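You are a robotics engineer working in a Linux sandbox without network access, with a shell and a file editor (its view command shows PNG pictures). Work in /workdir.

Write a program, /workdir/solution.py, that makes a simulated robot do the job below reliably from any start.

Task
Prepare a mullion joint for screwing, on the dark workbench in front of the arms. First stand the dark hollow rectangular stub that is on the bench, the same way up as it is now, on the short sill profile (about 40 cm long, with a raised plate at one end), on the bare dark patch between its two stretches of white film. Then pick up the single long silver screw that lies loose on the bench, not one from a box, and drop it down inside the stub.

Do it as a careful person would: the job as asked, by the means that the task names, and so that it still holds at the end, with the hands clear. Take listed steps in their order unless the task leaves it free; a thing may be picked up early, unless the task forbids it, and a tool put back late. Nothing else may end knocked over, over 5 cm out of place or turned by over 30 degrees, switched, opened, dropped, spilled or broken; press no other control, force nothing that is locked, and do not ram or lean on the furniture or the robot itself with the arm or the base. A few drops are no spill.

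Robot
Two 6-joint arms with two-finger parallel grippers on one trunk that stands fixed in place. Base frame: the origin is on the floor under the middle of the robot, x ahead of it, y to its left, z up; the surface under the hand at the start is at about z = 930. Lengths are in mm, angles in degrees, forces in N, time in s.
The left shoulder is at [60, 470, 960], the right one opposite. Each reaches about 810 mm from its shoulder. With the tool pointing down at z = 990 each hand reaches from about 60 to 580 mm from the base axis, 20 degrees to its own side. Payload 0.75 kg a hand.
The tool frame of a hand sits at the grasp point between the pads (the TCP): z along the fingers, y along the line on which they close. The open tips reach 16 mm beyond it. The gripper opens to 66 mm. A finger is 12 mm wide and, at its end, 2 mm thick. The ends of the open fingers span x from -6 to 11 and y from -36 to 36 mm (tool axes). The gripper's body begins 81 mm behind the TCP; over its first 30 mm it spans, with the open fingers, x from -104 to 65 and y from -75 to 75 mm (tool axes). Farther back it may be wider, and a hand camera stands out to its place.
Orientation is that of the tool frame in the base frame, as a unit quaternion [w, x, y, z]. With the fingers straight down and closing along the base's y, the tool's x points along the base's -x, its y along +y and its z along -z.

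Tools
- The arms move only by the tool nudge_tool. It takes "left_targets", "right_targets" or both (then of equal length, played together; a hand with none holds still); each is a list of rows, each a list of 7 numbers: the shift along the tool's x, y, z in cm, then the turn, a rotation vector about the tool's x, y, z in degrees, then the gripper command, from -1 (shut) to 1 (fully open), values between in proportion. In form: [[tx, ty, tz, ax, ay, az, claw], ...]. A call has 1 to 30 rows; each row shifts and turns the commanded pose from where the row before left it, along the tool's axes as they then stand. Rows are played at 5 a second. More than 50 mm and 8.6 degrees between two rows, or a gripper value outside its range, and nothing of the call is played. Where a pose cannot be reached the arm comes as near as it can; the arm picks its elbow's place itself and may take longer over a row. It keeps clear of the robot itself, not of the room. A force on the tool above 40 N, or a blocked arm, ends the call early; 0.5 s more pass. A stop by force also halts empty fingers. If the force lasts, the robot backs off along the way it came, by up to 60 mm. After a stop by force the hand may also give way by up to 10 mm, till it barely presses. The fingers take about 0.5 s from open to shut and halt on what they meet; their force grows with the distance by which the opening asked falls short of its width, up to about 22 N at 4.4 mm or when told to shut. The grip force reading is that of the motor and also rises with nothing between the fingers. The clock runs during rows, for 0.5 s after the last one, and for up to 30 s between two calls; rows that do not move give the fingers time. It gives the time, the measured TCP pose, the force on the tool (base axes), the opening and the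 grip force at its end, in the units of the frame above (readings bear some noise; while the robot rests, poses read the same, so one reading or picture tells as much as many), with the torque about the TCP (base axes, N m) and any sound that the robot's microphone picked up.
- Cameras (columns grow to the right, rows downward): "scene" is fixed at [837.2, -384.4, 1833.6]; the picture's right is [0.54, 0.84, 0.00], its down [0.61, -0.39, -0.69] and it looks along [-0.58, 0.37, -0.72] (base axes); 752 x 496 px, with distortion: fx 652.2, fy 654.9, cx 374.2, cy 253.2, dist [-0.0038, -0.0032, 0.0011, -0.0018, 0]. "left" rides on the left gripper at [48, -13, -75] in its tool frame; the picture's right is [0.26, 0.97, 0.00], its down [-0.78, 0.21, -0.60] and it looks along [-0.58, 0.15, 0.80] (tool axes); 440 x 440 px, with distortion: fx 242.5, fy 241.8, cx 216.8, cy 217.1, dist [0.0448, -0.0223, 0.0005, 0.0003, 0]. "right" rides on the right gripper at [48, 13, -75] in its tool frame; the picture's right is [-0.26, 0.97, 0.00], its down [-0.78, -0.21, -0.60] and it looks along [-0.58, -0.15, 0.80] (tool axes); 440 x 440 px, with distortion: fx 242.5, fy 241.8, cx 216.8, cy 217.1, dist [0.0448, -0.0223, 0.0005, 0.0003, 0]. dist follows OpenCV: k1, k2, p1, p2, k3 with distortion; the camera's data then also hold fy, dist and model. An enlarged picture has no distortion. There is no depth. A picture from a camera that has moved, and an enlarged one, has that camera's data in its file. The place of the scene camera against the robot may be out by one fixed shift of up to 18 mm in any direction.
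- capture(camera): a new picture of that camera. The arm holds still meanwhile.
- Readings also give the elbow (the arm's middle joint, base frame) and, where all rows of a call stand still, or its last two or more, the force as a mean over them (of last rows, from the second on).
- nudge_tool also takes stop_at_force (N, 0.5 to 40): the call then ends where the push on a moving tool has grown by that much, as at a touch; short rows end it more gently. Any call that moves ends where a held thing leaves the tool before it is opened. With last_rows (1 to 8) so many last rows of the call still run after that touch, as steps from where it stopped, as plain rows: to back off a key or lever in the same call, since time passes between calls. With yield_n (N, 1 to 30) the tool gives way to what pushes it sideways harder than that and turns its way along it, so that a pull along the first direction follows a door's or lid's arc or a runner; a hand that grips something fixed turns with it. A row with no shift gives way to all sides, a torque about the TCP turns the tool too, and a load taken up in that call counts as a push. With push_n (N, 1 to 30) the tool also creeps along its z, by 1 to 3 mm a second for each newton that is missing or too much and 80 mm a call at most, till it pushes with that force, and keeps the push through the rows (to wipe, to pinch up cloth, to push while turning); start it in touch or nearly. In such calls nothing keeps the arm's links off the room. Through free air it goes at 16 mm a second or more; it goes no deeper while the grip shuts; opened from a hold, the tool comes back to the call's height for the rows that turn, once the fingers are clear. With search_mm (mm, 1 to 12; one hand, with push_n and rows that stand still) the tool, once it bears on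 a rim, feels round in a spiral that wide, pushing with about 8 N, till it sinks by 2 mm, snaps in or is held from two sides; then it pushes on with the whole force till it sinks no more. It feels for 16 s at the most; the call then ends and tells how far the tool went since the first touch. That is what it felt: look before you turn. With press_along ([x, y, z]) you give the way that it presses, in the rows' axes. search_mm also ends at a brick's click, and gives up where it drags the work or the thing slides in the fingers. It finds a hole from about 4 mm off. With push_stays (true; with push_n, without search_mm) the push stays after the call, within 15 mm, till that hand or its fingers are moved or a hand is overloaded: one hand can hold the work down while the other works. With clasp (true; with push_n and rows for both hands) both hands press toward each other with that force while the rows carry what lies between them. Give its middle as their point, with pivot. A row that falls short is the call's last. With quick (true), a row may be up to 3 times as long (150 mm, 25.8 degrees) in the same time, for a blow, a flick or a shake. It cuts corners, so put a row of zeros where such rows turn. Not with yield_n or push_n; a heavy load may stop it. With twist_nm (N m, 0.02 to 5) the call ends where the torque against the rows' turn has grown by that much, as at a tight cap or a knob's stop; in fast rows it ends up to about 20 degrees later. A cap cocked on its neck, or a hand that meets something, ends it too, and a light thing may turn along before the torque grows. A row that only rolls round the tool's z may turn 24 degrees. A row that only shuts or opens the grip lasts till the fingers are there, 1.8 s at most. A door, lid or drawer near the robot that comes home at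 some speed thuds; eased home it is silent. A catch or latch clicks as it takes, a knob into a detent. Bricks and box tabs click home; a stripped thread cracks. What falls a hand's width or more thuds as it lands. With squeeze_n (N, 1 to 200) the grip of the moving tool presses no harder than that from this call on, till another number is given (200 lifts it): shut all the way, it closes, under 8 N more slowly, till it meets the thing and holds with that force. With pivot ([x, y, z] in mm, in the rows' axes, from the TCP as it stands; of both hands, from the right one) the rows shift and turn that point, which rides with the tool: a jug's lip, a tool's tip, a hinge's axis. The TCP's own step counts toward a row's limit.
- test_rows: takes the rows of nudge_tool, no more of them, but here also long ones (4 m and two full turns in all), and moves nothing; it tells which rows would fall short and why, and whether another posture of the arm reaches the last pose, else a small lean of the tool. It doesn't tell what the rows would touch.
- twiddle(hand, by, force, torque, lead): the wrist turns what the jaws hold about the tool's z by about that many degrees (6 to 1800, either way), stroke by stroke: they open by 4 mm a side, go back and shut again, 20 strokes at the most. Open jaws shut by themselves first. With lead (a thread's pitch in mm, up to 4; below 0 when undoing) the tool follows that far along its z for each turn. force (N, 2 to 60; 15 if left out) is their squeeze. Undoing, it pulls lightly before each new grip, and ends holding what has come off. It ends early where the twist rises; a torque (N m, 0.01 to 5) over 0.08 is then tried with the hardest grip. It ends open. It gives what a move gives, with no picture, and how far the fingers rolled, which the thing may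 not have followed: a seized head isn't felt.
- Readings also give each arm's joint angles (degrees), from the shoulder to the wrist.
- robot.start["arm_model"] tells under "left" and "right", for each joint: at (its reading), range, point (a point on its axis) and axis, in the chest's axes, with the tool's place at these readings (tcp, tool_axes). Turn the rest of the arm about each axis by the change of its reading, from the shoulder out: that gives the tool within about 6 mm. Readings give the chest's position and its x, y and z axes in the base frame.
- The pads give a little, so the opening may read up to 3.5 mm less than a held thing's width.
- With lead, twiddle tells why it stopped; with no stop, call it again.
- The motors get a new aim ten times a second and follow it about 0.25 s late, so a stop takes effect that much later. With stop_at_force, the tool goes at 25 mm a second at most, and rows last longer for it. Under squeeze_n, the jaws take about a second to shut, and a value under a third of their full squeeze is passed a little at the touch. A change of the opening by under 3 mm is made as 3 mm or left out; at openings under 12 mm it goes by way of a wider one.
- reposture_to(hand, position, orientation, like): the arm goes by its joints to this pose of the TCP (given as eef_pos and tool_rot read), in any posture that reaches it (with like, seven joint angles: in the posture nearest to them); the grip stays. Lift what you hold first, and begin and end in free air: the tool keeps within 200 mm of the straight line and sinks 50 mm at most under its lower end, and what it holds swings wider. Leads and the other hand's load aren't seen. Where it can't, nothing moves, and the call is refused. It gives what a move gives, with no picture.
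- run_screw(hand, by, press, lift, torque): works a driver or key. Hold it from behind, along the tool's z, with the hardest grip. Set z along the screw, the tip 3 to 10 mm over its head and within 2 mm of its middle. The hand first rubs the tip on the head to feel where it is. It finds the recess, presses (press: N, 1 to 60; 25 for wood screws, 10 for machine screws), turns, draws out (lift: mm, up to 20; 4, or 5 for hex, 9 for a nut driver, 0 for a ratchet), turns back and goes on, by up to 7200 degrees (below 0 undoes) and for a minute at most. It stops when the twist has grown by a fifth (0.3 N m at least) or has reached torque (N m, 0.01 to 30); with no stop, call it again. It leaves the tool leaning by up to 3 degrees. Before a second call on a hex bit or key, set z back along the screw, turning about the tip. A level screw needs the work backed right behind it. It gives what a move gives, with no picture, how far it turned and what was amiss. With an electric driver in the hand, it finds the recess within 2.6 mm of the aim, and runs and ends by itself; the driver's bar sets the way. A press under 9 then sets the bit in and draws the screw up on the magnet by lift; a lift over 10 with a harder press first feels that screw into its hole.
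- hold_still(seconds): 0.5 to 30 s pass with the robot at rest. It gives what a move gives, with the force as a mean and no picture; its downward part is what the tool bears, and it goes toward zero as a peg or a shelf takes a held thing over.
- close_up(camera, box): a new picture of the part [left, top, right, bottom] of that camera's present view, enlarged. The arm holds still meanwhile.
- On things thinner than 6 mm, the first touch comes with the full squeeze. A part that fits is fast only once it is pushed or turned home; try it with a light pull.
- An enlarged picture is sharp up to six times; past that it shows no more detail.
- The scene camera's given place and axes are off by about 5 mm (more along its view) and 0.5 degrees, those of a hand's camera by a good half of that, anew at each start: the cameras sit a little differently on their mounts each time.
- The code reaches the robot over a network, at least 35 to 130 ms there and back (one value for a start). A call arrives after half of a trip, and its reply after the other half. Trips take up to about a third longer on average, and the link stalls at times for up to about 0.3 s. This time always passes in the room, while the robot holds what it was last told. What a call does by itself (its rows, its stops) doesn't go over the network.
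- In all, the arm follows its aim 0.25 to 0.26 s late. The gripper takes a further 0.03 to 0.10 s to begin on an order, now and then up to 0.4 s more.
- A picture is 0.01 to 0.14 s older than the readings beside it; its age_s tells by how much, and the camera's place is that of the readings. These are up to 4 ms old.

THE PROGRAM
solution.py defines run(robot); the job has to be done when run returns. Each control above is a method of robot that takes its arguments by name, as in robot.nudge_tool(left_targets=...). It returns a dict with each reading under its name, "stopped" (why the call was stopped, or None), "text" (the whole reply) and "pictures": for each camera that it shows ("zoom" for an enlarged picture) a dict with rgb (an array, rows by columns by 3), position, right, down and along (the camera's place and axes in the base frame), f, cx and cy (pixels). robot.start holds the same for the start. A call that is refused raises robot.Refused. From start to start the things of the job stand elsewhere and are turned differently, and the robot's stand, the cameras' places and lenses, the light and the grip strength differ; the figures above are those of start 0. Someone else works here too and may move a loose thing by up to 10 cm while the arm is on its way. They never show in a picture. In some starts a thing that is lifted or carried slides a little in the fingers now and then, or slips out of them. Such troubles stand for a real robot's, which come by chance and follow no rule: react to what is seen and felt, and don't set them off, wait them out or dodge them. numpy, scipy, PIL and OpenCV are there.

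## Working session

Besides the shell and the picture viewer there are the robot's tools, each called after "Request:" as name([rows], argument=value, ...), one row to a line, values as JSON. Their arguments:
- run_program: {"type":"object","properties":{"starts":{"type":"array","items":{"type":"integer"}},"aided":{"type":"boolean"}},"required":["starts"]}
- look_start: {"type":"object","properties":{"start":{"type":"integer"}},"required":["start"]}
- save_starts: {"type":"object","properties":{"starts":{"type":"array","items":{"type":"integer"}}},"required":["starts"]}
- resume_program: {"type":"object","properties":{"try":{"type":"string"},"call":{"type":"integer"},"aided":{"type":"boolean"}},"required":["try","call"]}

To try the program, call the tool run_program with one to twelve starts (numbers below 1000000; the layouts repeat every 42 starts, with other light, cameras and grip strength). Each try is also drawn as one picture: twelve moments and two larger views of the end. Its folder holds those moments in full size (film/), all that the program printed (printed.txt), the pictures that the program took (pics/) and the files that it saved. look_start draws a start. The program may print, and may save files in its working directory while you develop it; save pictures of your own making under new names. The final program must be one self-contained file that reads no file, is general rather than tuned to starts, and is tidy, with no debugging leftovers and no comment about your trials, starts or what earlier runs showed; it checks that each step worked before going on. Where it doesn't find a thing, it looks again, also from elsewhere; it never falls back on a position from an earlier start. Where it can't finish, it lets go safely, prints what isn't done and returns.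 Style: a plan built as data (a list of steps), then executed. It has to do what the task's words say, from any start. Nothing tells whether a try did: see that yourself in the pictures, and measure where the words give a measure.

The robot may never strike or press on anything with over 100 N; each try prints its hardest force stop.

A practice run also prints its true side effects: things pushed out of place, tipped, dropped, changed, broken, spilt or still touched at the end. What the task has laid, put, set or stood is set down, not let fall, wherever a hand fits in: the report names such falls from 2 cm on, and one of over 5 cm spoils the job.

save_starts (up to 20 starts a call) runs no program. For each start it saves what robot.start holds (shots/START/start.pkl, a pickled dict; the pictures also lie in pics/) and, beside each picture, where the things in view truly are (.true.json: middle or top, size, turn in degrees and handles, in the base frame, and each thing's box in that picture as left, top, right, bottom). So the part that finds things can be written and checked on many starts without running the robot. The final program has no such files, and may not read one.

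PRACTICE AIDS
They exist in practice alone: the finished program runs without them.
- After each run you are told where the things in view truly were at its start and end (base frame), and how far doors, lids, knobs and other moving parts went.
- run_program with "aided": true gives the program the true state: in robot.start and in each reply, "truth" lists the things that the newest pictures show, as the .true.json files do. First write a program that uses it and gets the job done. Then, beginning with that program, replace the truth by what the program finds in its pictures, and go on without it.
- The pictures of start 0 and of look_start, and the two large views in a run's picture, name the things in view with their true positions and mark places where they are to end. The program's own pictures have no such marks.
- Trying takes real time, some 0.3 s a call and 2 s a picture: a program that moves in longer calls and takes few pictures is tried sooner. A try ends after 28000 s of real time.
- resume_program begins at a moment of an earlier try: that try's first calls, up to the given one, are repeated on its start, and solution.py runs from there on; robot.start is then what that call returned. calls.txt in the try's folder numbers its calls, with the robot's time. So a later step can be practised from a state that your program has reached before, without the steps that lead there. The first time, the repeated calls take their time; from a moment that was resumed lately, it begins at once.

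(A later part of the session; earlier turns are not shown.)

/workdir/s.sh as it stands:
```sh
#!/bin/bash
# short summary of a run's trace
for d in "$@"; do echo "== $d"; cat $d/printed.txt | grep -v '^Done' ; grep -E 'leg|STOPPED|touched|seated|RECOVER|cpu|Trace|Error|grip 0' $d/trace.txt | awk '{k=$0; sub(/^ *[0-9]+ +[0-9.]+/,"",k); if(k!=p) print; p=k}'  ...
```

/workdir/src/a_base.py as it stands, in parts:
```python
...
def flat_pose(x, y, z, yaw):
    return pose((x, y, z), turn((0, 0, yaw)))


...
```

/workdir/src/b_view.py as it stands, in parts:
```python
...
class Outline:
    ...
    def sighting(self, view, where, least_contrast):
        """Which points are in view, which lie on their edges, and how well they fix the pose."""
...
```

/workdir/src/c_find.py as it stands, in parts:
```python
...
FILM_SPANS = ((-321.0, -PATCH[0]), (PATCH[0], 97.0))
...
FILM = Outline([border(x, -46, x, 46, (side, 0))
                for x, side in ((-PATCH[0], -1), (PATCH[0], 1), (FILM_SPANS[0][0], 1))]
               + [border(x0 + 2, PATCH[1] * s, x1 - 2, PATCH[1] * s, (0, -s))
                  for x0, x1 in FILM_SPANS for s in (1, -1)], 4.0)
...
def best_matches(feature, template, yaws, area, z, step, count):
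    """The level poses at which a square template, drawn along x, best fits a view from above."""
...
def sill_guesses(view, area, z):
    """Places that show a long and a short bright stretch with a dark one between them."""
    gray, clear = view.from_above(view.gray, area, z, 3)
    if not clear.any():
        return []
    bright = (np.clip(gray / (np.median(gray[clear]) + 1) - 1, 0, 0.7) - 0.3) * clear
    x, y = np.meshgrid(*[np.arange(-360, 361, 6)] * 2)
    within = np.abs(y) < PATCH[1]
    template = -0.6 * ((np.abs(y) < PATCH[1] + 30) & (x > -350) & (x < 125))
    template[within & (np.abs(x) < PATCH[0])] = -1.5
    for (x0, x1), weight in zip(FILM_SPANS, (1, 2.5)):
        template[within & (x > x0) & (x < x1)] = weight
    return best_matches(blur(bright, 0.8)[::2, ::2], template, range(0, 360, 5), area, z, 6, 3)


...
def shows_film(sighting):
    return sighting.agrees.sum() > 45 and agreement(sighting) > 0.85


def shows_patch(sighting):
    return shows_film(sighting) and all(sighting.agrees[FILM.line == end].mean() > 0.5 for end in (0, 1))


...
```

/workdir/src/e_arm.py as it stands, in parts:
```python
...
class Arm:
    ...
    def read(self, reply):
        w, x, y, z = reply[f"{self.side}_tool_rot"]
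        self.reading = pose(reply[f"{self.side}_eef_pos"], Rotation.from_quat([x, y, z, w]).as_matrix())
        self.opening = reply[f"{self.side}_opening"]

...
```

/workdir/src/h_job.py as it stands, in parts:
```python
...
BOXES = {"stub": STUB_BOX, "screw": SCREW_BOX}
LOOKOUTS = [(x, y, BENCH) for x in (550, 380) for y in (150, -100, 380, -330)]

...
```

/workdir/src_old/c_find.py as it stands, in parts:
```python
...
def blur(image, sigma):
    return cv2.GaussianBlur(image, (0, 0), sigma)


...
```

```bash
cd /workdir; grep -E 'screws|CONFIRM screw|FIND|leg|truth screw' runs/013_start39/trace.txt | cut -c1-170 | awk '{k=$0; sub(/^ *[0-9]+ +[0-9.]+/,"",k); if(k!=p) print; p=k}'; echo; grep -E 'screws|CONFIRM screw|FIND|leg|truth screw|STOP' runs/013_start35/trace.txt | cut -c1-170 | awk '{k=$0; sub(/^ *[0-9]+ +[0-9.]+/,"",k); if(k!=p) print; p=k}' | tail -50
```

```text
  1   0.0       truth screw [548.0, -171.0, 934.0] 112.0 tilt 0
  6   9.2     screws scene [('0.97', '[548.4 -171.3 933.5 y112.2]'), ('0.50', '[352.3 -276.8 933.5 y91.8]'), ('0.35', '[354.5 -60.8 933.5 y90.6]')]
  7   9.2     screws scene [('0.24', '[390.4 92.8 933.5 y125.6]')]
  8   9.2     screws scene []
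  8   9.2   leg stub left cost 26.9 [0.0 0.0 -22.0 | 180.0 20.0 0.0] 66.0 [50.0 205.0 5.0 y90.0]
 11  17.7       truth screw [548.0, -171.0, 934.0] 112.0 tilt 0
 21  38.5   leg stub left cost 28.6 [0.0 0.0 -22.0 | 180.0 25.0 0.0] 66.0 [50.0 205.0 5.0 y90.0]
 45  67.3       truth screw [548.0, -171.0, 934.0] 112.0 tilt 0
 45  67.3   leg stub left cost 16.3 [20.0 -0.0 -22.0 | 180.0 55.0 0.0] 66.0 [-5.0 0.0 50.0 y75.0]
 48  72.1       truth screw [548.0, -171.0, 934.0] 112.0 tilt 0
 48  72.1   leg stub left cost 16.3 [20.0 -0.0 -22.0 | 180.0 55.0 0.0] 66.0 [-5.0 0.0 50.0 y75.0]
 68 106.1       truth screw [548.0, -171.0, 934.0] 112.0 tilt 0
 68 106.1   leg screw right cost 57.6 [-5.7 2.5 14.3 | -24.0 30.0 -0.0] 18 [-50.0 205.0 -41.5 y-0.0]
 74 128.2       truth screw [548.0, -171.0, 934.0] 112.0 tilt 0
 80 147.2 CONFIRM screw
 81 147.2       truth screw [548.0, -171.0, 934.0] 112.0 tilt 0
 82 147.2     screws right []
 83 147.2     screws right [('0.19', '[438.5 -53.8 933.5 y44.0]'), ('-0.00', '[433.2 -61.1 933.5 y58.6]'), ('-0.09', '[431.2 -66.2 933.5 y65.3]')]
 86 153.5       truth screw [548.0, -171.0, 934.0] 112.0 tilt 0
 87 153.5     screws scene [('0.96', '[549.8 -180.4 933.5 y111.5]'), ('0.51', '[352.6 -283.8 933.5 y90.4]')]
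 88 153.5     screws scene []

118 289.1     screws right []
124 311.4       truth screw [519.0, -131.0, 934.0] -81.0 tilt 0
125 311.4     screws scene [('0.99', '[519.8 -124.8 933.5 y98.0]')]
126 311.4     screws scene [('0.63', '[333.4 179.7 933.5 y4.1]')]
127 311.4     screws scene []
127 311.4   leg stub left cost 15.8 [20.0 -0.0 -22.0 | 180.0 55.0 0.0] 66.0 [-5.0 0.0 50.0 y80.0]
131 326.9       truth screw [519.0, -131.0, 934.0] -81.0 tilt 0
131 326.9   leg stub left cost 14.9 [20.0 -0.0 -22.0 | 180.0 55.0 0.0] 66.0 [-5.0 0.0 50.0 y80.0]
152 363.7       truth screw [519.0, -131.0, 934.0] -81.0 tilt 0
152 363.7   leg screw left cost 14.2 [3.0 0.0 13.0 | 0.0 -0.0 0.0] 28 None
153 370.6 CONFIRM screw
154 370.6       truth screw [519.0, -131.0, 934.0] -81.0 tilt 0
155 370.6     screws left []
156 370.6     screws left [('0.38', '[303.1 312.1 933.5 y82.5]'), ('0.37', '[347.4 78.5 933.5 y91.2]')]
159 380.0       truth screw [519.0, -131.0, 934.0] -81.0 tilt 0
160 380.0     screws scene [('0.99', '[519.9 -124.8 933.5 y98.1]')]
161 380.0     screws scene []
164 384.8       truth screw [519.0, -131.0, 934.0] -81.0 tilt 0
165 384.8     screws right [('0.96', '[519.7 -129.8 933.5 y100.0]'), ('0.96', '[519.7 -129.8 933.5 y99.9]'), ('0.65', '[664.3 -324.2 933.5 y87.6]'), ('0.30', '[635.0 -273
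165 384.8   leg screw right cost 36.4 [-6.1 1.3 14.3 | -12.0 30.0 0.0] 28 [-50.0 205.0 -41.5 y-0.0]
167 394.6 CONFIRM screw
168 394.6       truth screw [519.0, -131.0, 934.0] -81.0 tilt 0
169 394.6     screws right [('0.97', '[520.4 -131.2 933.5 y99.6]'), ('0.97', '[520.4 -131.2 933.5 y99.7]'), ('0.97', '[520.4 -131.4 933.5 y99.6]')]
169 394.6   leg screw right cost 36.4 [-6.1 1.3 14.3 | -12.0 30.0 0.0] 28 [-50.0 205.0 -41.5 y0.0]
170 398.4 CONFIRM screw
171 398.4       truth screw [519.0, -131.0, 934.0] -81.0 tilt 0
172 398.4     screws right []
177 415.4       truth screw [519.0, -131.0, 934.0] -81.0 tilt 0
178 415.4     screws scene [('0.99', '[519.8 -124.8 933.5 y97.8]')]
179 415.4     screws scene []
182 419.5       truth screw [519.0, -131.0, 934.0] -81.0 tilt 0
183 419.5     screws right [('0.99', '[519.5 -128.5 933.5 y100.9]'), ('0.99', '[519.6 -128.5 933.5 y101.0]'), ('0.77', '[664.3 -322.7 933.5 y87.0]'), ('0.21', '[637.8 -27
183 419.5   leg screw right cost 36.5 [-6.1 1.3 14.3 | -12.0 30.0 0.0] 28 [-50.0 205.0 -41.5 y-0.0]
185 429.3 CONFIRM screw
186 429.3       truth screw [519.0, -131.0, 934.0] -81.0 tilt 0
187 429.3     screws right [('0.97', '[519.7 -130.8 933.5 y99.5]'), ('0.97', '[519.7 -130.7 933.5 y99.5]')]
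187 429.3   leg screw right cost 36.4 [-6.1 1.3 14.3 | -12.0 30.0 0.0] 28 [-50.0 205.0 -41.5 y-0.0]
212 459.7 STOPPED stopped in row 6 (right hand): the force on the tool passed its limit at 40 N (the readings are from after the stop); the commanded pose is now the meas
213 461.0 STOPPED stopped in row 3 (right hand): the force on the tool passed its limit at 40 N (the readings are from after the stop); the commanded pose is now the meas
219 480.8       truth screw [480.0, 17.0, 934.0] -91.0 tilt 0
220 480.8     screws scene []
221 480.8     screws scene [('0.94', '[478.9 21.7 933.5 y87.9]')]
222 480.8     screws scene []
222 480.8   leg screw left cost 18.8 [6.1 1.3 14.3 | -168.0 30.0 0.0] 28 None
224 494.2 CONFIRM screw
225 494.2       truth screw [480.0, 17.0, 934.0] -91.0 tilt 0
226 494.2     screws left [('0.98', '[478.1 21.2 933.5 y90.1]'), ('0.98', '[478.1 21.2 933.5 y90.1]'), ('0.98', '[478.1 21.3 933.5 y90.1]')]
226 494.2   leg screw left cost 18.6 [6.1 1.3 14.3 | -168.0 30.0 0.0] 28 None
241 517.9       truth screw [610.0, 53.0, 1063.0] -22.0 tilt 18
255 539.9       truth screw [638.0, 54.0, 979.0] -20.0 tilt 0
```

Request:
run_program(starts=[11,35,39,33,19], aided=true)

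```text
start 11: the program ran to its end; ended at 210 s after 87 calls; force stops 0; side effects: none; picture: runs/014_start11/film.png
truly, at the start (base frame, mm): grey mullion stub middle [384.0, 69.0, 955.0], turned -171.0 degrees; sill profile top top [600.0, -10.0, 975.0], turned 180.0 degrees; long screw middle [503.0, -210.0, 934.0], turned 84.0 degrees; grey mullion stub bore top [388.0, 70.0, 930.0], turned -171.0 degrees; sill end channel middle [598.0, 103.0, 959.0], slid to 9.0 (shut 0.0, open 20.0); front sill screw middle [600.0, -200.0, 964.0], turned 180.0 degrees; short sill profile middle [600.0, -100.0, 952.0], turned 180.0 degrees; rear sill screw middle [600.0, -260.0, 964.0], turned 180.0 degrees
truly, at the end (base frame, mm): grey mullion stub middle [601.0, 6.0, 1000.0], turned -165.0 degrees; sill profile top top [600.0, -10.0, 975.0], turned 180.0 degrees; long screw middle [624.0, 14.0, 979.0], turned 17.0 degrees; grey mullion stub bore top [605.0, 7.0, 975.0], turned -165.0 degrees; grey air screwdriver direction switch middle [610.0, -440.0, 953.0], slid to 0.0 (shut 0.0, open 12.0); scrap tin middle [610.0, -580.0, 960.0], turned 180.0 degrees; rear sill screw middle [600.0, -260.0, 964.0], turned 180.0 degrees; grey air screwdriver middle [723.0, -409.0, 947.0], turned 90.0 degrees; grey air screwdriver spindle middle [635.0, -319.0, 951.0], turned to 0.0 degrees (shut 0.0, open 360.0); hand screwdriver middle [695.0, 399.0, 945.0], turned -12.0 degrees; grey air screwdriver trigger middle [674.0, -407.0, 950.0], slid to -0.0 (shut 0.0, open 6.0); front sill screw middle [600.0, -200.0, 964.0], turned 180.0 degrees
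truly, parts that move: sill end channel slides from 0 (shut) to 20 (open) mm: 9 at the start, 9 to 9 on the way, 9 at the end; grey air screwdriver direction switch slides from 0 (shut) to 12 (open) mm: 0 at the start, 0 to 0 on the way, 0 at the end; grey air screwdriver spindle turns from 0 (shut) to 360 (open) degrees: 0 at the start, 0 to 0 on the way, 0 at the end; grey air screwdriver trigger slides from 0 (shut) to 6 (open) mm: -0 at the start, -0 to -0 on the way, -0 at the end; second connector screw turns from 0 (shut) to 1800 (open) degrees: 1800 at the start, 1800 to 1800 on the way, 1800 at the end; second connector far cheek slides from 0 (shut) to 3 (open) mm: 3.2 at the start, 3.2 to 3.2 on the way, 3.2 at the end; second connector near cheek slides from 0 (shut) to 3 (open) mm: 3.2 at the start, 3.2 to 3.2 on the way, 3.2 at the end; spray bottle trigger turns from 0 (shut) to 20 (open) degrees: -0 at the start, -0 to -0 on the way, -0 at the end
Done: find the sill and the stub
Done: find the screw
Done: stand the stub on the bare patch
Done: drop the screw into the stub
Done: take the hands clear

start 35: the program ran to its end; ended at 375 s after 175 calls; force stops 0; side effects: none; picture: runs/014_start35/film.png
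truly, at the start (base frame, mm): grey mullion stub middle [439.0, 11.0, 955.0], turned 40.0 degrees; sill profile top top [650.0, 40.0, 975.0], turned 180.0 degrees; long screw middle [519.0, -131.0, 934.0], turned -81.0 degrees; grey mullion stub bore top [436.0, 8.0, 930.0], turned 40.0 degrees; front sill screw middle [650.0, -150.0, 964.0], turned 180.0 degrees; sill end channel middle [648.0, 154.0, 959.0], slid to 9.0 (shut 0.0, open 20.0); short sill profile middle [650.0, -50.0, 952.0], turned 180.0 degrees; rear sill screw middle [650.0, -210.0, 964.0], turned 180.0 degrees
truly, at the end (base frame, mm): grey mullion stub middle [652.0, 54.0, 1000.0], turned 169.0 degrees; sill profile top top [650.0, 40.0, 975.0], turned 180.0 degrees; long screw middle [658.0, 52.0, 978.0], turned -8.0 degrees; grey mullion stub bore top [656.0, 53.0, 975.0], turned 169.0 degrees; scrap tin middle [660.0, -530.0, 960.0], turned -180.0 degrees; grey air screwdriver direction switch middle [660.0, -390.0, 953.0], slid to 0.0 (shut 0.0, open 12.0); aluminium scrap middle [660.0, -549.0, 939.0], turned -90.0 degrees
truly, parts that move: sill end channel slides from 0 (shut) to 20 (open) mm: 9 at the start, 9 to 9 on the way, 9 at the end; grey air screwdriver direction switch slides from 0 (shut) to 12 (open) mm: 0 at the start, 0 to 0 on the way, 0 at the end; second connector far cheek slides from 0 (shut) to 3 (open) mm: 3.2 at the start, 3.2 to 3.2 on the way, 3.2 at the end; second connector screw turns from 0 (shut) to 1800 (open) degrees: 1800 at the start, 1800 to 1800 on the way, 1800 at the end; second connector near cheek slides from 0 (shut) to 3 (open) mm: 3.2 at the start, 3.2 to 3.2 on the way, 3.2 at the end; grey air screwdriver spindle turns from 0 (shut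) to 360 (open) degrees: 0 at the start, 0 to 0 on the way, 0 at the end; grey air screwdriver trigger slides from 0 (shut) to 6 (open) mm: -0 at the start, -0 to -0 on the way, -0 at the end; spray bottle trigger turns from 0 (shut) to 20 (open) degrees: -0 at the start, -0 to -0 on the way, -0 at the end
Done: find the sill and the stub
Done: find the screw
Done: stand the stub on the bare patch
Done: drop the screw into the stub
Done: take the hands clear

start 39: the program ran to its end; ended at 258 s after 138 calls; force stops 0; side effects: none; picture: runs/014_start39/film.png
truly, at the start (base frame, mm): grey mullion stub middle [437.0, 105.0, 955.0], turned 136.0 degrees; sill profile top top [650.0, 40.0, 975.0], turned 180.0 degrees; long screw middle [548.0, -171.0, 934.0], turned 112.0 degrees; grey mullion stub bore top [440.0, 102.0, 930.0], turned 136.0 degrees; front sill screw middle [650.0, -150.0, 964.0], turned 180.0 degrees; short sill profile middle [650.0, -50.0, 952.0], turned 180.0 degrees; rear sill screw middle [650.0, -210.0, 964.0], turned 180.0 degrees
truly, at the end (base frame, mm): grey mullion stub middle [649.0, 54.0, 1000.0], turned 165.0 degrees; sill profile top top [650.0, 40.0, 975.0], turned 180.0 degrees; long screw middle [663.0, 49.0, 978.0], turned 162.0 degrees; grey mullion stub bore top [653.0, 53.0, 975.0], turned 165.0 degrees; scrap tin middle [660.0, -530.0, 960.0], turned 180.0 degrees; grey air screwdriver direction switch middle [660.0, -390.0, 953.0], slid to 0.0 (shut 0.0, open 12.0)
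truly, parts that move: grey air screwdriver direction switch slides from 0 (shut) to 12 (open) mm: 0 at the start, 0 to 0 on the way, 0 at the end; sill end channel slides from 0 (shut) to 20 (open) mm: 9 at the start, 9 to 9 on the way, 9 at the end; second connector far cheek slides from 0 (shut) to 3 (open) mm: 3.2 at the start, 3.2 to 3.2 on the way, 3.2 at the end; second connector screw turns from 0 (shut) to 1800 (open) degrees: 1800 at the start, 1800 to 1800 on the way, 1800 at the end; second connector near cheek slides from 0 (shut) to 3 (open) mm: 3.2 at the start, 3.2 to 3.2 on the way, 3.2 at the end; grey air screwdriver spindle turns from 0 (shut) to 360 (open) degrees: 0 at the start, 0 to 0 on the way, 0 at the end; grey air screwdriver trigger slides from 0 (shut) to 6 (open) mm: -0 at the start, -0 to -0 on the way, -0 at the end; spray bottle trigger turns from 0 (shut) to 20 (open) degrees: -0 at the start, -0 to -0 on the way, -0 at the end
Done: find the sill and the stub
Done: find the screw
Done: stand the stub on the bare patch
Done: drop the screw into the stub
Done: take the hands clear

start 33: the program ran to its end; ended at 168 s after 63 calls; force stops 0; side effects: none; picture: runs/014_start33/film.png
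truly, at the start (base frame, mm): grey mullion stub middle [487.0, 107.0, 955.0], turned 94.0 degrees; sill profile top top [650.0, 40.0, 975.0], turned 180.0 degrees; long screw middle [549.0, -149.0, 934.0], turned 148.0 degrees; grey mullion stub bore top [487.0, 103.0, 930.0], turned 94.0 degrees; scrap tin middle [660.0, -530.0, 960.0], turned -180.0 degrees; grey air screwdriver direction switch middle [660.0, -390.0, 953.0], slid to 0.0 (shut 0.0, open 12.0); aluminium scrap middle [660.0, -530.0, 939.0], turned -90.0 degrees; aluminium scrap middle [660.0, -549.0, 939.0], turned -90.0 degrees; sill end channel middle [648.0, 154.0, 959.0], slid to 9.0 (shut 0.0, open 20.0)
truly, at the end (base frame, mm): grey mullion stub middle [652.0, 56.0, 1000.0], turned 169.0 degrees; sill profile top top [650.0, 40.0, 975.0], turned 180.0 degrees; long screw middle [549.0, -149.0, 934.0], turned 148.0 degrees; grey mullion stub bore top [656.0, 55.0, 975.0], turned 169.0 degrees
truly, parts that move: grey air screwdriver direction switch slides from 0 (shut) to 12 (open) mm: 0 at the start, 0 to 0 on the way, 0 at the end; sill end channel slides from 0 (shut) to 20 (open) mm: 9 at the start, 9 to 9 on the way, 9 at the end; grey air screwdriver spindle turns from 0 (shut) to 360 (open) degrees: 0 at the start, 0 to 0 on the way, 0 at the end; grey air screwdriver trigger slides from 0 (shut) to 6 (open) mm: -0 at the start, -0 to -0 on the way, -0 at the end; second connector far cheek slides from 0 (shut) to 3 (open) mm: 3.2 at the start, 3.2 to 3.2 on the way, 3.2 at the end; spray bottle trigger turns from 0 (shut) to 20 (open) degrees: -0 at the start, -0 to -0 on the way, -0 at the end
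Trying to drop the screw into the stub: no hand can take the screw to its goal from where it is
Trying to drop the screw into the stub: no hand can take the screw to its goal from where it is
Trying to drop the screw into the stub: no hand can take the screw to its goal from where it is
Trying to drop the screw into the stub: no hand can take the screw to its goal from where it is
Trying to drop the screw into the stub: no hand can take the screw to its goal from where it is
Trying to drop the screw into the stub: no hand can take the screw to its goal from where it is
Trying to drop the screw into the stub: no hand can take the screw to its goal from where it is
Trying to drop the screw into the stub: no hand can take the screw to its goal from where it is
Trying to drop the screw into the stub: no hand can take the screw to its goal from where it is
Trying to drop the screw into the stub: no hand can take the screw to its goal from where it is
Done: find the sill and the stub
Done: find the screw
Done: stand the stub on the bare patch
NOT DONE: drop the screw into the stub
NOT DONE: take the hands clear

start 19: the program ran to its end; ended at 218 s after 112 calls; force stops 0; side effects: none; picture: runs/014_start19/film.png
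truly, at the start (base frame, mm): grey mullion stub middle [379.0, 24.0, 955.0], turned -116.0 degrees; sill profile top top [600.0, -10.0, 975.0], turned 180.0 degrees; long screw middle [464.0, -181.0, 934.0], turned -63.0 degrees; grey mullion stub bore top [381.0, 28.0, 930.0], turned -116.0 degrees; sill end channel middle [598.0, 104.0, 959.0], slid to 9.0 (shut 0.0, open 20.0); front sill screw middle [600.0, -200.0, 964.0], turned 180.0 degrees; short sill profile middle [600.0, -100.0, 952.0], turned 180.0 degrees; rear sill screw middle [600.0, -260.0, 964.0], turned 180.0 degrees
truly, at the end (base frame, mm): grey mullion stub middle [602.0, 7.0, 1000.0], turned -17.0 degrees; sill profile top top [600.0, -10.0, 975.0], turned 180.0 degrees; long screw middle [581.0, 15.0, 979.0], turned -27.0 degrees; grey mullion stub bore top [598.0, 8.0, 975.0], turned -17.0 degrees; grey air screwdriver direction switch middle [610.0, -440.0, 953.0], slid to 0.0 (shut 0.0, open 12.0); scrap tin middle [610.0, -580.0, 960.0], turned -180.0 degrees; hand screwdriver middle [695.0, 399.0, 945.0], turned -12.0 degrees; rear sill screw middle [600.0, -260.0, 964.0], turned -180.0 degrees; grey air screwdriver middle [723.0, -409.0, 947.0], turned 90.0 degrees; grey air screwdriver spindle middle [635.0, -319.0, 951.0], turned to 0.0 degrees (shut 0.0, open 360.0); grey air screwdriver trigger middle [674.0, -406.0, 950.0], slid to -0.0 (shut 0.0, open 6.0)
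truly, parts that move: sill end channel slides from 0 (shut) to 20 (open) mm: 9 at the start, 9 to 9 on the way, 9 at the end; grey air screwdriver spindle turns from 0 (shut) to 360 (open) degrees: 0 at the start, 0 to 0 on the way, 0 at the end; grey air screwdriver trigger slides from 0 (shut) to 6 (open) mm: -0 at the start, -0 to -0 on the way, -0 at the end; second connector far cheek slides from 0 (shut) to 3 (open) mm: 3.2 at the start, 3.2 to 3.2 on the way, 3.2 at the end; second connector screw turns from 0 (shut) to 1800 (open) degrees: 1800 at the start, 1800 to 1800 on the way, 1800 at the end; second connector near cheek slides from 0 (shut) to 3 (open) mm: 3.2 at the start, 3.2 to 3.2 on the way, 3.2 at the end; grey air screwdriver direction switch slides from 0 (shut) to 12 (open) mm: 0 at the start, 0 to 0 on the way, 0 at the end; spray bottle trigger turns from 0 (shut) to 20 (open) degrees: -0 at the start, -0 to -0 on the way, -0 at the end
Done: find the sill and the stub
Done: find the screw
Done: stand the stub on the bare patch
Done: drop the screw into the stub
Done: take the hands clear
```

```bash
cd /workdir; grep -E 'screws|leg' runs/014_start33/trace.txt | cut -c1-150 | head; tail -32 runs/014_start33/trace.txt | grep -v seated | cut -c1-130 | grep -E 'moved|cpu|LET'; cat > f.py <<'EOF'
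import pickle,sys,numpy as np
for d in sys.argv[1:]:
    L=pickle.load(open(d+'/log.pkl','rb'))
    F=[(round(float(np.linalg.norm(r[('left' if 'left_targets' in kw else 'right')+'_ft_force']))),n) for n,(k,kw,r) in enumerate(L) if k=='nudge_tool']
    print(d,'max F',sorted(F)[::-1][:4],'oor',[n for n,(k,kw,r) in enumerate(L) if 'out of reach' in r['text']])
EOF
python f.py runs/014*; ./s.sh runs/014_start35 runs/014_start39 | cut -c1-110
```

```text
  4   9.3     screws scene []
  5   9.3     screws scene []
  6   9.3     screws scene []
  9  15.9     screws right [('0.87', '[661.8 -330.0 933.5 y85.7]'), ('0.80', '[550.1 -143.6 933.5 y146.2]'), ('0.75', '[549.9 -144.5 933.5 y149.7]')]
  9  15.9   leg stub left cost 14.6 [20.0 -0.0 -22.0 | 180.0 55.0 0.0] 66.0 [-5.0 0.0 50.0 y80.0]
 19  43.7   leg stub left cost 14.3 [20.0 -0.0 -22.0 | 180.0 55.0 0.0] 66.0 [-5.0 0.0 50.0 y80.0]
 36  74.0   leg screw right cost 46.3 [-8.4 3.8 13.6 | -24.0 40.0 0.0] 28 [-0.0 205.0 -41.5 y0.0]
 49 113.0     screws right [('0.52', '[727.6 -295.6 933.5 y51.8]'), ('0.33', '[716.8 -261.5 933.5 y26.7]')]
 49 113.0   leg screw right cost 46.5 [-9.0 1.9 13.6 | -12.0 40.0 -0.0] 28 [0.0 205.0 -41.5 y0.0]
 52 118.2     screws right [('0.88', '[787.5 -286.2 933.5 y92.1]'), ('0.34', '[793.2 -266.4 933.5 y52.8]'), ('-0.44', '[724.4 -281.9 933.5 y2.1]')]
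 57 143.2     moved r 27 [349.0 -386.7 1384.3 | 41.0 42.3 -0.5] err [6.3 2.1 5.2] op 66.0 F [ 8.  3. 12.]
 57 143.2 LET_GO
 58 147.4 LET_GO
 59 153.1     moved r 18 [226.4 -371.3 1458.1 | 50.7 57.3 -12.3] err [26.6  4.9 -0.1] op 66.0 F [ -2.   1. -14.]
 59 153.1 LET_GO
 60 158.7     moved r 17 [228.6 -367.3 1454.4 | 43.2 56.8 -3.3] err [31.7  2.5 -5.9] op 66.0 F [-0.  0. 11.]
 60 158.7 LET_GO
 61 162.7     moved r 16 [228.2 -361.2 1452.8 | 34.1 56.0 7.3] err [38.7  2.9 -3.8] op 66.0 F [  2.   1. -10.]
 61 162.7 LET_GO
 62 167.5     moved r 15 [211.8 -349.9 1458.5 | 26.5 56.7 16.7] err [30.   6.9  3.5] op 66.0 F [ -0.   2. -10.]
 63 168.3 cpu 12.499645812
runs/014_start11 max F [(35, 81), (33, 85), (31, 82), (30, 56)] oor []
runs/014_start19 max F [(31, 109), (29, 79), (29, 50), (28, 44)] oor []
runs/014_start33 max F [(30, 54), (27, 53), (26, 44), (24, 42)] oor [58, 63]
runs/014_start35 max F [(35, 165), (33, 79), (31, 11), (30, 94)] oor []
runs/014_start39 max F [(31, 67), (31, 51), (30, 85), (28, 68)] oor []
== runs/014_start35
 29  96.5   leg stub right cost 27.3 [0.0 0.0 -22.0 | 0.0 35.0 0.0] 66.0 [-50.0 205.0 5.0 y-0.0]
 37 112.7   leg stub right cost 28.2 [0.0 0.0 -22.0 | 0.0 35.0 0.0] 66.0 [-50.0 205.0 5.0 y-0.0]
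 42 119.9     grip 0 -> 53.2 [437.0 13.8 959.1 | 40.8 35.2 -0.2]
 52 133.5   touched at -0.7
 55 137.9   leg stub left cost 14.0 [10.0 -0.0 -22.0 | 180.0 55.0 0.0] 66.0 [-5.0 0.0 50.0 y80.0]
 66 169.4   leg stub left cost 13.6 [10.0 -0.0 -22.0 | 180.0 55.0 0.0] 66.0 [-5.0 0.0 50.0 y80.0]
 71 176.3     grip 0 -> 53.2 [446.5 25.3 956.9 | -89.4 54.8 -0.4]
 87 202.3   touched at 0.2
 90 207.7   leg screw left cost 37.1 [11.1 7.9 12.5 | -156.0 50.0 0.0] 18 None
 93 215.1   leg screw right cost 38.6 [-6.1 1.3 14.3 | -12.0 30.0 0.0] 28 [-50.0 205.0 -41.5 y-0.0]
101 246.7   leg screw right cost 38.6 [-6.1 1.3 14.3 | -12.0 30.0 0.0] 28 [-50.0 205.0 -41.5 y0.0]
117 261.9   touched at -0.6
118 262.8     grip 0 -> 2.9 [517.3 -136.4 947.6 | 86.6 30.5 0.3]
129 277.9   touched at 1.4
134 283.5   leg screw left cost 19.7 [6.2 -0.0 14.3 | 180.0 30.0 0.0] 28 None
156 325.8   touched at 0.9
157 326.8     grip 0 -> 2.9 [442.1 27.0 948.9 | -88.8 30.5 -0.3]
161 339.7   seated True [-6.6 -3.8 50.0 y79.0]
175 374.5 cpu 16.685673384
== runs/014_start39
  8  15.4   leg stub left cost 26.9 [0.0 0.0 -22.0 | 180.0 20.0 0.0] 66.0 [50.0 205.0 5.0 y90.0]
 16  31.4   leg stub left cost 28.5 [0.0 0.0 -22.0 | 180.0 25.0 0.0] 66.0 [50.0 205.0 5.0 y90.0]
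 20  37.9     grip 0 -> 53.2 [447.9 99.7 957.3 | -45.0 25.1 -0.1]
 28  48.0   touched at 2.5
 31  51.9   leg stub left cost 16.2 [20.0 -0.0 -22.0 | 180.0 55.0 0.0] 66.0 [-5.0 0.0 50.0 y75.0]
 38  61.3     grip 0 -> 53.2 [434.6 105.5 957.1 | -1.0 55.0 -0.2]
 50  82.2   touched at 7.1
 53  88.0   leg screw right cost 52.9 [-5.7 2.5 14.3 | -24.0 30.0 -0.0] 18 [-50.0 205.0 -41.5 y-0.0]
 66 126.3   leg screw right cost 52.0 [-5.7 2.5 14.3 | -24.0 30.0 -0.0] 18 [-50.0 205.0 -41.5 y0.0]
 79 140.8   touched at -1.9
 80 141.7     grip 0 -> 2.8 [543.8 -185.8 948.4 | 85.8 30.2 -0.0]
 95 159.5   touched at 0.9
100 165.0   leg screw left cost 29.3 [6.2 -0.0 14.3 | 180.0 30.0 0.0] 28 None
108 194.5   leg screw left cost 29.5 [6.2 -0.0 14.3 | 180.0 30.0 0.0] 28 None
118 205.4   touched at 0.0
119 206.4     grip 0 -> 3.2 [451.0 4.8 947.8 | -90.7 30.8 0.0]
123 219.4   seated True [-6.3 0.3 50.0 y74.7]
138 257.6 cpu 12.986972654999999
```

```bash
cd /workdir; awk '$1<=29' runs/014_start35/trace.txt | grep -E 'sight|moved' | cut -c1-100;  awk '$1<=12' runs/014_start11/trace.txt | grep -E 'sight|moved' | cut -c1-100; python - <<'EOF'
import cv2
im=cv2.imread('/workdir/runs/014_start35/sights0.png'); print(im.shape); cv2.imwrite('/workdir/v/a.png',cv2.resize(im[:660],None,fx=0.9,fy=0.9,interpolation=cv2.INTER_AREA))
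EOF
```

```text
  1   0.0     sight scene rim seen 1.00 agr 0.96 n 166
  1   0.0     sight scene film seen 1.00 agr 0.83 n 177
  1   0.0     sight left rim seen 0.14 agr 1.00 n 24
  1   0.0     sight scene rim seen 1.00 agr 0.96 n 166
  3  11.1     moved l 33 [300.2 472.2 1170.5 | 0.0 0.2 -0.5] err [0.2 2.2 0.4] op 66.0 F [-6. -2. -5
  5  20.0     moved r 38 [298.3 -472.0 1169.4 | 0.0 -0.0 1.0] err [-1.7 -2.  -0.7] op 66.0 F [12.  1
  6  20.0     sight scene film seen 1.00 agr 0.83 n 177
  7  27.0     moved l 28 [489.2 187.6 1085.4 | -32.9 24.8 -0.8] err [-0.6 -1.7  1.3] op 66.0 F [ 18.
  8  27.0     sight left rim seen 0.32 agr 0.98 n 55
  8  27.0     sight left film seen 0.28 agr 0.98 n 59
  9  34.5     moved l 29 [299.9 470.3 1168.4 | -0.1 0.0 -0.6] err [-0.1  0.3 -1.7] op 66.0 F [12. -1
 11  46.0     moved r 51 [490.9 -140.0 1085.2 | 36.8 25.1 0.8] err [-1.8  3.3  1.1] op 66.0 F [23. 1
 12  46.0     sight right rim seen 0.26 agr 0.98 n 44
 12  46.0     sight right film seen 0.72 agr 0.95 n 146
 14  58.6     moved r 51 [299.9 -471.7 1168.7 | 0.1 0.3 0.5] err [-0.1 -1.7 -1.4] op 66.0 F [13.  1.
 15  62.1     moved l 14 [508.9 388.4 1094.1 | -10.2 15.0 -0.2] err [ 2.2  0.5 -0.1] op 66.0 F [20. 
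 16  62.1     sight left film seen 0.29 agr 0.52 n 32
 17  66.3     moved l 14 [299.1 472.0 1169.3 | 0.0 -0.0 -0.0] err [-0.9  2.  -0.8] op 66.0 F [12. -1
 18  72.0     moved r 25 [509.6 -342.4 1094.2 | 15.6 15.1 -0.1] err [ 1.9 -0.3 -0. ] op 66.0 F [22. 
 19  72.0     sight right film seen 0.25 agr 0.68 n 36
 20  78.4     moved r 25 [296.9 -470.6 1170.4 | 0.3 -0.2 0.3] err [-3.1 -0.6  0.3] op 66.0 F [13.  1
 22  87.0     moved l 37 [366.9 158.6 1102.3 | -45.1 5.6 0.5] err [-2.6 -1.9  2.9] op 66.0 F [ 14. -
 23  87.0     sight left rim seen 0.50 agr 1.00 n 87
 23  87.0     sight left film seen 0.83 agr 1.00 n 176
 25  96.5     moved l 37 [299.6 470.7 1168.9 | -0.4 -0.5 -0.7] err [-0.4  0.7 -1.2] op 66.0 F [12.  
  1   0.0     sight scene rim seen 1.00 agr 0.99 n 172
  1   0.0     sight scene film seen 1.00 agr 0.31 n 67
  1   0.0     sight left rim seen 1.00 agr 0.99 n 171
  1   0.0     sight scene rim seen 1.00 agr 0.99 n 172
  3  11.4     moved l 35 [298.7 472.3 1171.0 | -0.1 0.2 -1.0] err [-1.2  2.3  0.9] op 66.0 F [-8. -1
  4  16.9     moved r 24 [299.7 -470.8 1169.8 | 0.2 0.5 1.3] err [-0.2 -0.8 -0.3] op 66.0 F [-5.  1.
  5  16.9     sight scene film seen 1.00 agr 0.29 n 62
  6  24.0     moved l 29 [488.1 186.9 1086.2 | -32.8 24.8 -0.5] err [-1.7 -2.4  2.1] op 66.0 F [ 17.
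  7  24.0     sight left film seen 0.36 agr 0.22 n 17
  8  31.0     moved l 28 [298.3 470.2 1168.2 | -0.3 0.1 -0.6] err [-1.6  0.2 -1.9] op 66.0 F [11. -1
 10  42.7     moved r 52 [492.6 -142.5 1086.4 | 37.0 24.9 0.2] err [-0.1  0.8  2.3] op 66.0 F [22. 1
 11  42.7     sight right film seen 0.49 agr 0.94 n 99
(1320, 1980, 3)
```

View /workdir/v/a.png

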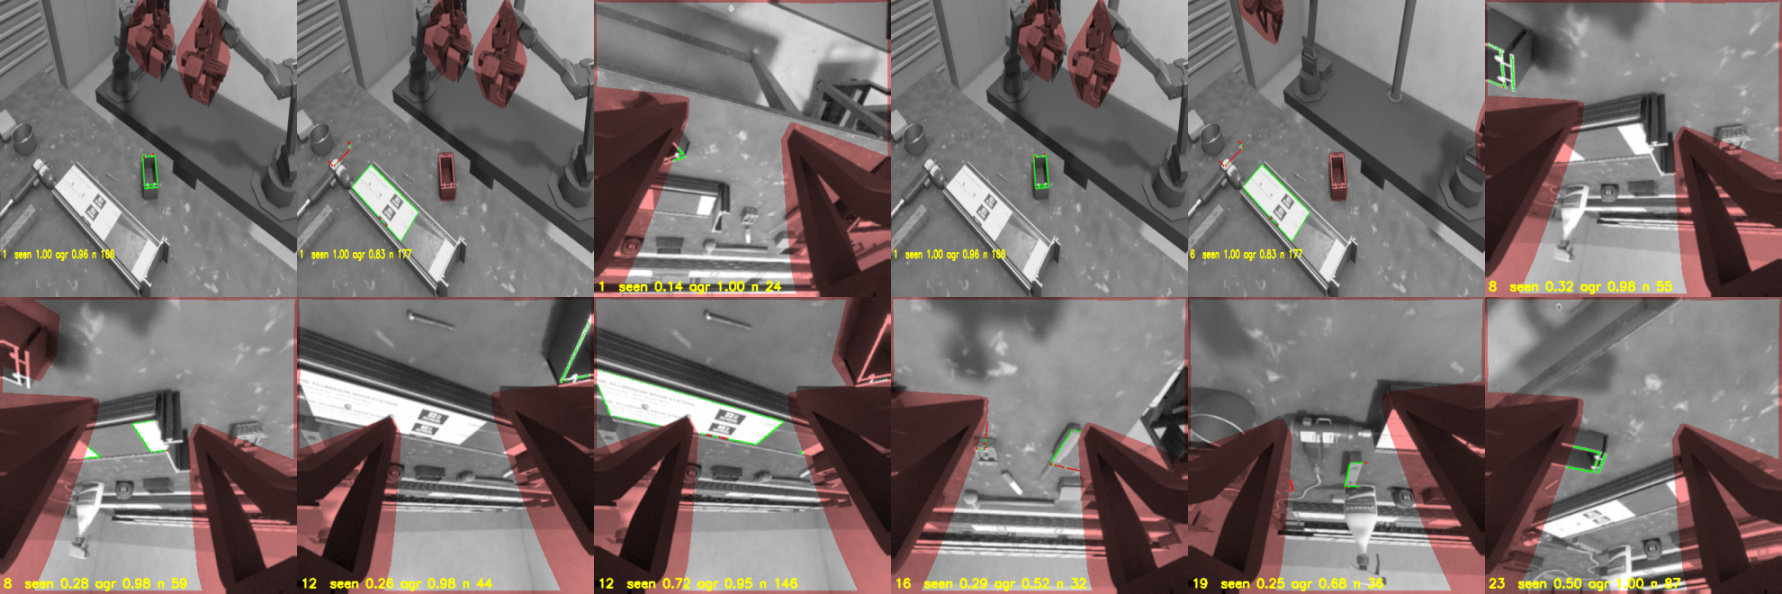

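```bash
cd /workdir; cat t12.py; python - <<'EOF'
def sub(f,a,b):
    s=open(f).read(); assert s.count(a)==1,(f,a,s.count(a)); open(f,'w').write(s.replace(a,b))
sub('src/c_find.py','''    return best_matches(blur(bright, 0.8)[::2, ::2], template, range(0, 360, 5), area, z, 6, 3)
''','''    guesses = best_matches(blur(bright, 0.8)[::2, ::2], template, range(0, 360, 5), area, z, 6, 3)
    return guesses + [guess @ flat_pose(sum(FILM_SPANS[0]), 0, 0, 180) for guess in guesses]
''')
sub('src/c_find.py','''    return shows_film(sighting) and all(sighting.agrees[FILM.line == end].mean() > 0.5 for end in (0, 1))''',
'''    return shows_film(sighting) and all(sighting.agrees[FILM.line == end].sum() >= 7 for end in (0, 1))''')
sub('src/h_job.py','for x in (550, 380) for y in (150, -100, 380, -330)','for x in (400, 550) for y in (150, -100, 380, -330)')
EOF
python t12.py 0 60 2>&1 | tail -70 | cut -c1-150
```

```text
from dev import *
import sys
class Fake: pass
def truth(s): return {x['name']:x for x in json.load(open(f'shots/{s}/pics/000_scene.true.json'))['things']}
for s in range(int(sys.argv[1]),int(sys.argv[2])):
    r=Fake(); r.start=pickle.load(open(f'shots/{s}/start.pkl','rb')); W=Workplace(r); g=truth(s); t0=time.time()
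    V={c:View(c,p) for c,p in r.start['pictures'].items()}
    a=W.spot_sill(V['scene'],WORK_AREA); b=W.spot_stub(V['scene'],WORK_AREA); t1=time.time()
    seen=[W.study(V[c]) for c in('left','right')]; t2=time.time()
    def f(n,c,yaw):
        if n not in W.known: return '      none     '
        p=W.where(n); return '%4.0f %4.0f %6.1f'%(p[0,3]-c[0],p[1,3]-c[1],wrap(yaw_of(p)-yaw))
    st=g['grey mullion stub']; si=g['sill profile top']['top']; sc=g['long screw']
    c=screws_in(W.unhidden(V['scene'],'sill','plate','stub'),WORK_AREA,BENCH+3.5)
    print(s,f('stub',st['centre'],st['yaw']),'|',f('sill',np.array(si)+[0,21.5,0],90),'|',[''.join(sorted(x[1] for x in k)) for k in seen],[('%.2f'%a,int(length(w[:2,3]-sc['centre'][:2]))) for a,w in c],'%.1f %.1f %.1f'%(t1-t0,t2-t1,time.time()-t2))
0    1   -2    0.4 |    1   -2    0.3 | ['', ''] [('0.69', 4), ('0.48', 488)] 1.5 0.2 0.3
1    0   -4    0.3 |    1   -4    0.3 | ['t', ''] [('0.76', 515), ('0.74', 464)] 1.4 0.2 0.3
2    5    2   -0.1 |    7   -0   -0.3 | ['t', 'i'] [('0.95', 5)] 1.2 0.4 0.3
3    4    5   -0.6 |    5    5    0.0 | ['it', ''] [('0.88', 8)] 1.2 0.2 0.3
4    3   -5   -0.4 |    4   -8   -0.1 | ['', 'it'] [] 1.3 0.4 0.3
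5   10    2    0.0 |    9   -1   -0.2 | ['it', ''] [('0.76', 548)] 1.1 0.2 0.3
6   -0    8   -0.2 |    2    6   -0.4 | ['i', ''] [('0.97', 8), ('0.95', 576)] 1.3 0.2 0.3
7   -5   -5    0.3 |   -4   -6    0.1 | ['t', ''] [('0.61', 7), ('0.45', 161)] 1.3 0.2 0.3
8   -4   -6 -179.8 |    1   -8   -0.0 | ['it', ''] [('0.70', 503)] 1.5 0.3 0.3
9    0   -2   -0.2 |   -0   -4   -0.3 | ['t', 'it'] [('0.83', 5)] 1.4 0.4 0.3
10    4   -0    0.5 |    4   -1    0.1 | ['it', ''] [('0.95', 5), ('0.48', 252)] 1.5 0.2 0.3
11   -7    1    1.0 |       none      | ['t', ''] [('0.63', 378)] 1.3 0.2 0.3
12    1   -1   -0.8 |    2   -4   -0.5 | ['t', ''] [('1.00', 1), ('0.84', 471)] 1.4 0.2 0.3
13   -6   -2   -0.3 |   -4   -5   -0.3 | ['i', ''] [('0.77', 7), ('0.61', 430)] 1.4 0.2 0.3
14   -7    0    0.3 |   -7   -1    0.2 | ['it', 'it'] [('0.99', 7), ('0.88', 436)] 1.4 0.4 0.3
15    7    2    0.3 |    6    1    0.0 | ['it', ''] [('0.88', 7), ('0.80', 449)] 1.4 0.2 0.3
16    3    7   -0.6 |    2    4   -0.4 | ['t', ''] [('0.91', 592), ('0.54', 400)] 1.3 0.2 0.3
17    3    1    0.3 |    2    2    0.3 | ['it', ''] [] 1.4 0.2 0.3
18   -7  -16    0.1 |   -8  -17   -0.1 | ['', ''] [('0.43', 485)] 1.3 0.2 0.3
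19   -1   -6   -0.2 |   -0   -9   -0.3 | ['t', 'i'] [('0.86', 10)] 1.4 0.3 0.3
20    2    2   -0.0 |    3   -1    0.1 | ['t', ''] [('0.98', 4)] 1.4 0.2 0.3
21    1   -0    0.2 |    2   -2    0.1 | ['it', ''] [('0.71', 2)] 1.5 0.2 0.3
22   -6   -5   -0.3 |   -5   -7    0.2 | ['it', ''] [('0.63', 573), ('0.55', 752)] 1.4 0.2 0.3
23    4   -4   -0.1 |    4   -5   -0.5 | ['t', ''] [('0.69', 4), ('0.43', 457)] 1.4 0.2 0.3
24    0    0    0.4 |   -0    2    0.4 | ['it', ''] [('0.95', 4)] 1.4 0.2 0.3
25    5   -0    0.3 |    4   -1   -0.0 | ['it', ''] [('1.00', 538), ('0.89', 430)] 1.4 0.2 0.3
26   -0  -10    0.1 |   -1  -11   -0.1 | ['t', ''] [('0.89', 422), ('0.51', 614)] 1.3 0.2 0.3
27    3   -1   -0.4 |    3   -3   -0.3 | ['t', 'it'] [('0.93', 4), ('0.72', 780)] 1.4 0.4 0.3
28   -4   -2    0.5 |   -4   -5   -0.0 | ['', 'i'] [('0.74', 4), ('0.55', 482)] 1.4 0.2 0.3
29    3    1   -0.4 |    4   -1   -0.2 | ['', 'i'] [('0.86', 761), ('0.84', 3), ('0.79', 709)] 1.3 0.1 0.3
30   -4    3   -0.5 |   -4    0   -0.2 | ['t', ''] [('0.79', 4), ('0.69', 280)] 1.5 0.2 0.3
31    3    6   -0.5 |    4    4   -0.3 | ['it', 'i'] [('0.98', 5)] 1.7 0.3 0.3
32    8    3   -0.5 |    8    1   -0.4 | ['it', 'i'] [('0.90', 7)] 1.5 0.3 0.3
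33   -1   -2   -0.2 |   -1   -3   -0.5 | ['it', ''] [('0.73', 373)] 1.4 0.3 0.3
34  -12    3    0.0 |  -10    0   -0.1 | ['', 'i'] [('0.97', 10)] 1.4 0.2 0.3
35    1   -1    0.3 |    2   -2    0.0 | ['', 'i'] [('0.85', 3)] 1.4 0.3 0.4
36    2   -0   -0.0 |    2    0    0.4 | ['t', ''] [('0.97', 2), ('0.71', 513)] 1.3 0.3 0.3
37   -0    5    0.5 |    0    5    0.2 | ['t', ''] [('0.82', 8), ('0.76', 352), ('0.54', 398), ('0.51', 344)] 1.5 0.2 0.3
38   11   -3   -0.4 |       none      | ['t', 't'] [('0.80', 743), ('0.78', 651)] 1.4 0.3 0.3
39    4    1   -0.4 |       none      | ['t', ''] [('0.70', 819), ('0.64', 778), ('0.56', 216)] 1.4 0.2 0.3
40   -2   -5    0.1 |   -3   -5    0.3 | ['t', ''] [] 1.4 0.2 0.3
41   -3    4    0.2 |   -2    2    0.2 | ['i', ''] [('0.95', 3), ('0.69', 545), ('0.57', 440)] 1.6 0.2 0.3
42    3    4    0.6 |    2    6    0.4 | ['it', ''] [('0.80', 5), ('0.79', 451), ('0.64', 590)] 1.4 0.2 0.3
43   -0   -2    0.1 |    1   -3    0.1 | ['t', ''] [('0.94', 2), ('0.84', 595)] 1.3 0.2 0.3
44    5    1   -0.2 |       none      | ['t', ''] [('0.97', 6), ('0.64', 731)] 1.4 0.3 0.3
45    4   -2   -0.5 |    4   -2    0.1 | ['it', ''] [('0.86', 6)] 1.2 0.2 0.3
46   -1   -8    0.2 |       none      | ['t', 't'] [('0.76', 13), ('0.63', 645)] 1.3 0.3 0.3
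47   13    9   -0.0 |   13    6   -0.1 | ['i', ''] [('0.85', 14)] 1.3 0.2 0.3
48   -1    6   -0.2 |    0    4   -0.2 | ['i', ''] [('0.77', 532), ('0.67', 652)] 1.5 0.1 0.3
49   -5    0    0.4 |   -3   -1    0.2 | ['t', ''] [('0.92', 1), ('0.76', 412), ('0.75', 519), ('0.73', 604)] 1.3 0.2 0.3
50   -2    4    0.5 |   -0    3    0.0 | ['it', ''] [('0.87', 551), ('0.83', 629)] 1.3 0.3 0.3
51    1   -1    0.1 |   -1   -2   -0.0 | ['it', 'it'] [('0.87', 662)] 1.7 0.5 0.4
52    3    2    0.8 |    3    2    0.4 | ['it', ''] [('0.96', 2), ('0.50', 331), ('0.45', 252)] 1.6 0.3 0.3
53  -12  -11    0.3 |       none      | ['', ''] [] 1.6 0.3 0.3
54    5   -0   -0.7 |    5   -3   -0.2 | ['t', ''] [('0.97', 6), ('0.75', 466)] 1.5 0.2 0.3
55   -5    1    0.3 |   -6    1    0.3 | ['i', ''] [('0.76', 3), ('0.60', 464)] 1.5 0.2 0.3
56   -4   -3    0.0 |   -5   -6   -0.2 | ['it', 'i'] [('0.98', 6), ('0.38', 319)] 1.6 0.5 0.3
57    7    0    0.0 |    7   -1   -0.1 | ['it', ''] [('0.89', 7)] 1.6 0.3 0.3
58   -4    8   -0.6 |   -5    5   -0.5 | ['t', ''] [] 1.6 0.2 0.3
59   -4   -3   -0.4 |   -4   -4   -0.3 | ['it', ''] [] 1.5 0.3 0.3
```

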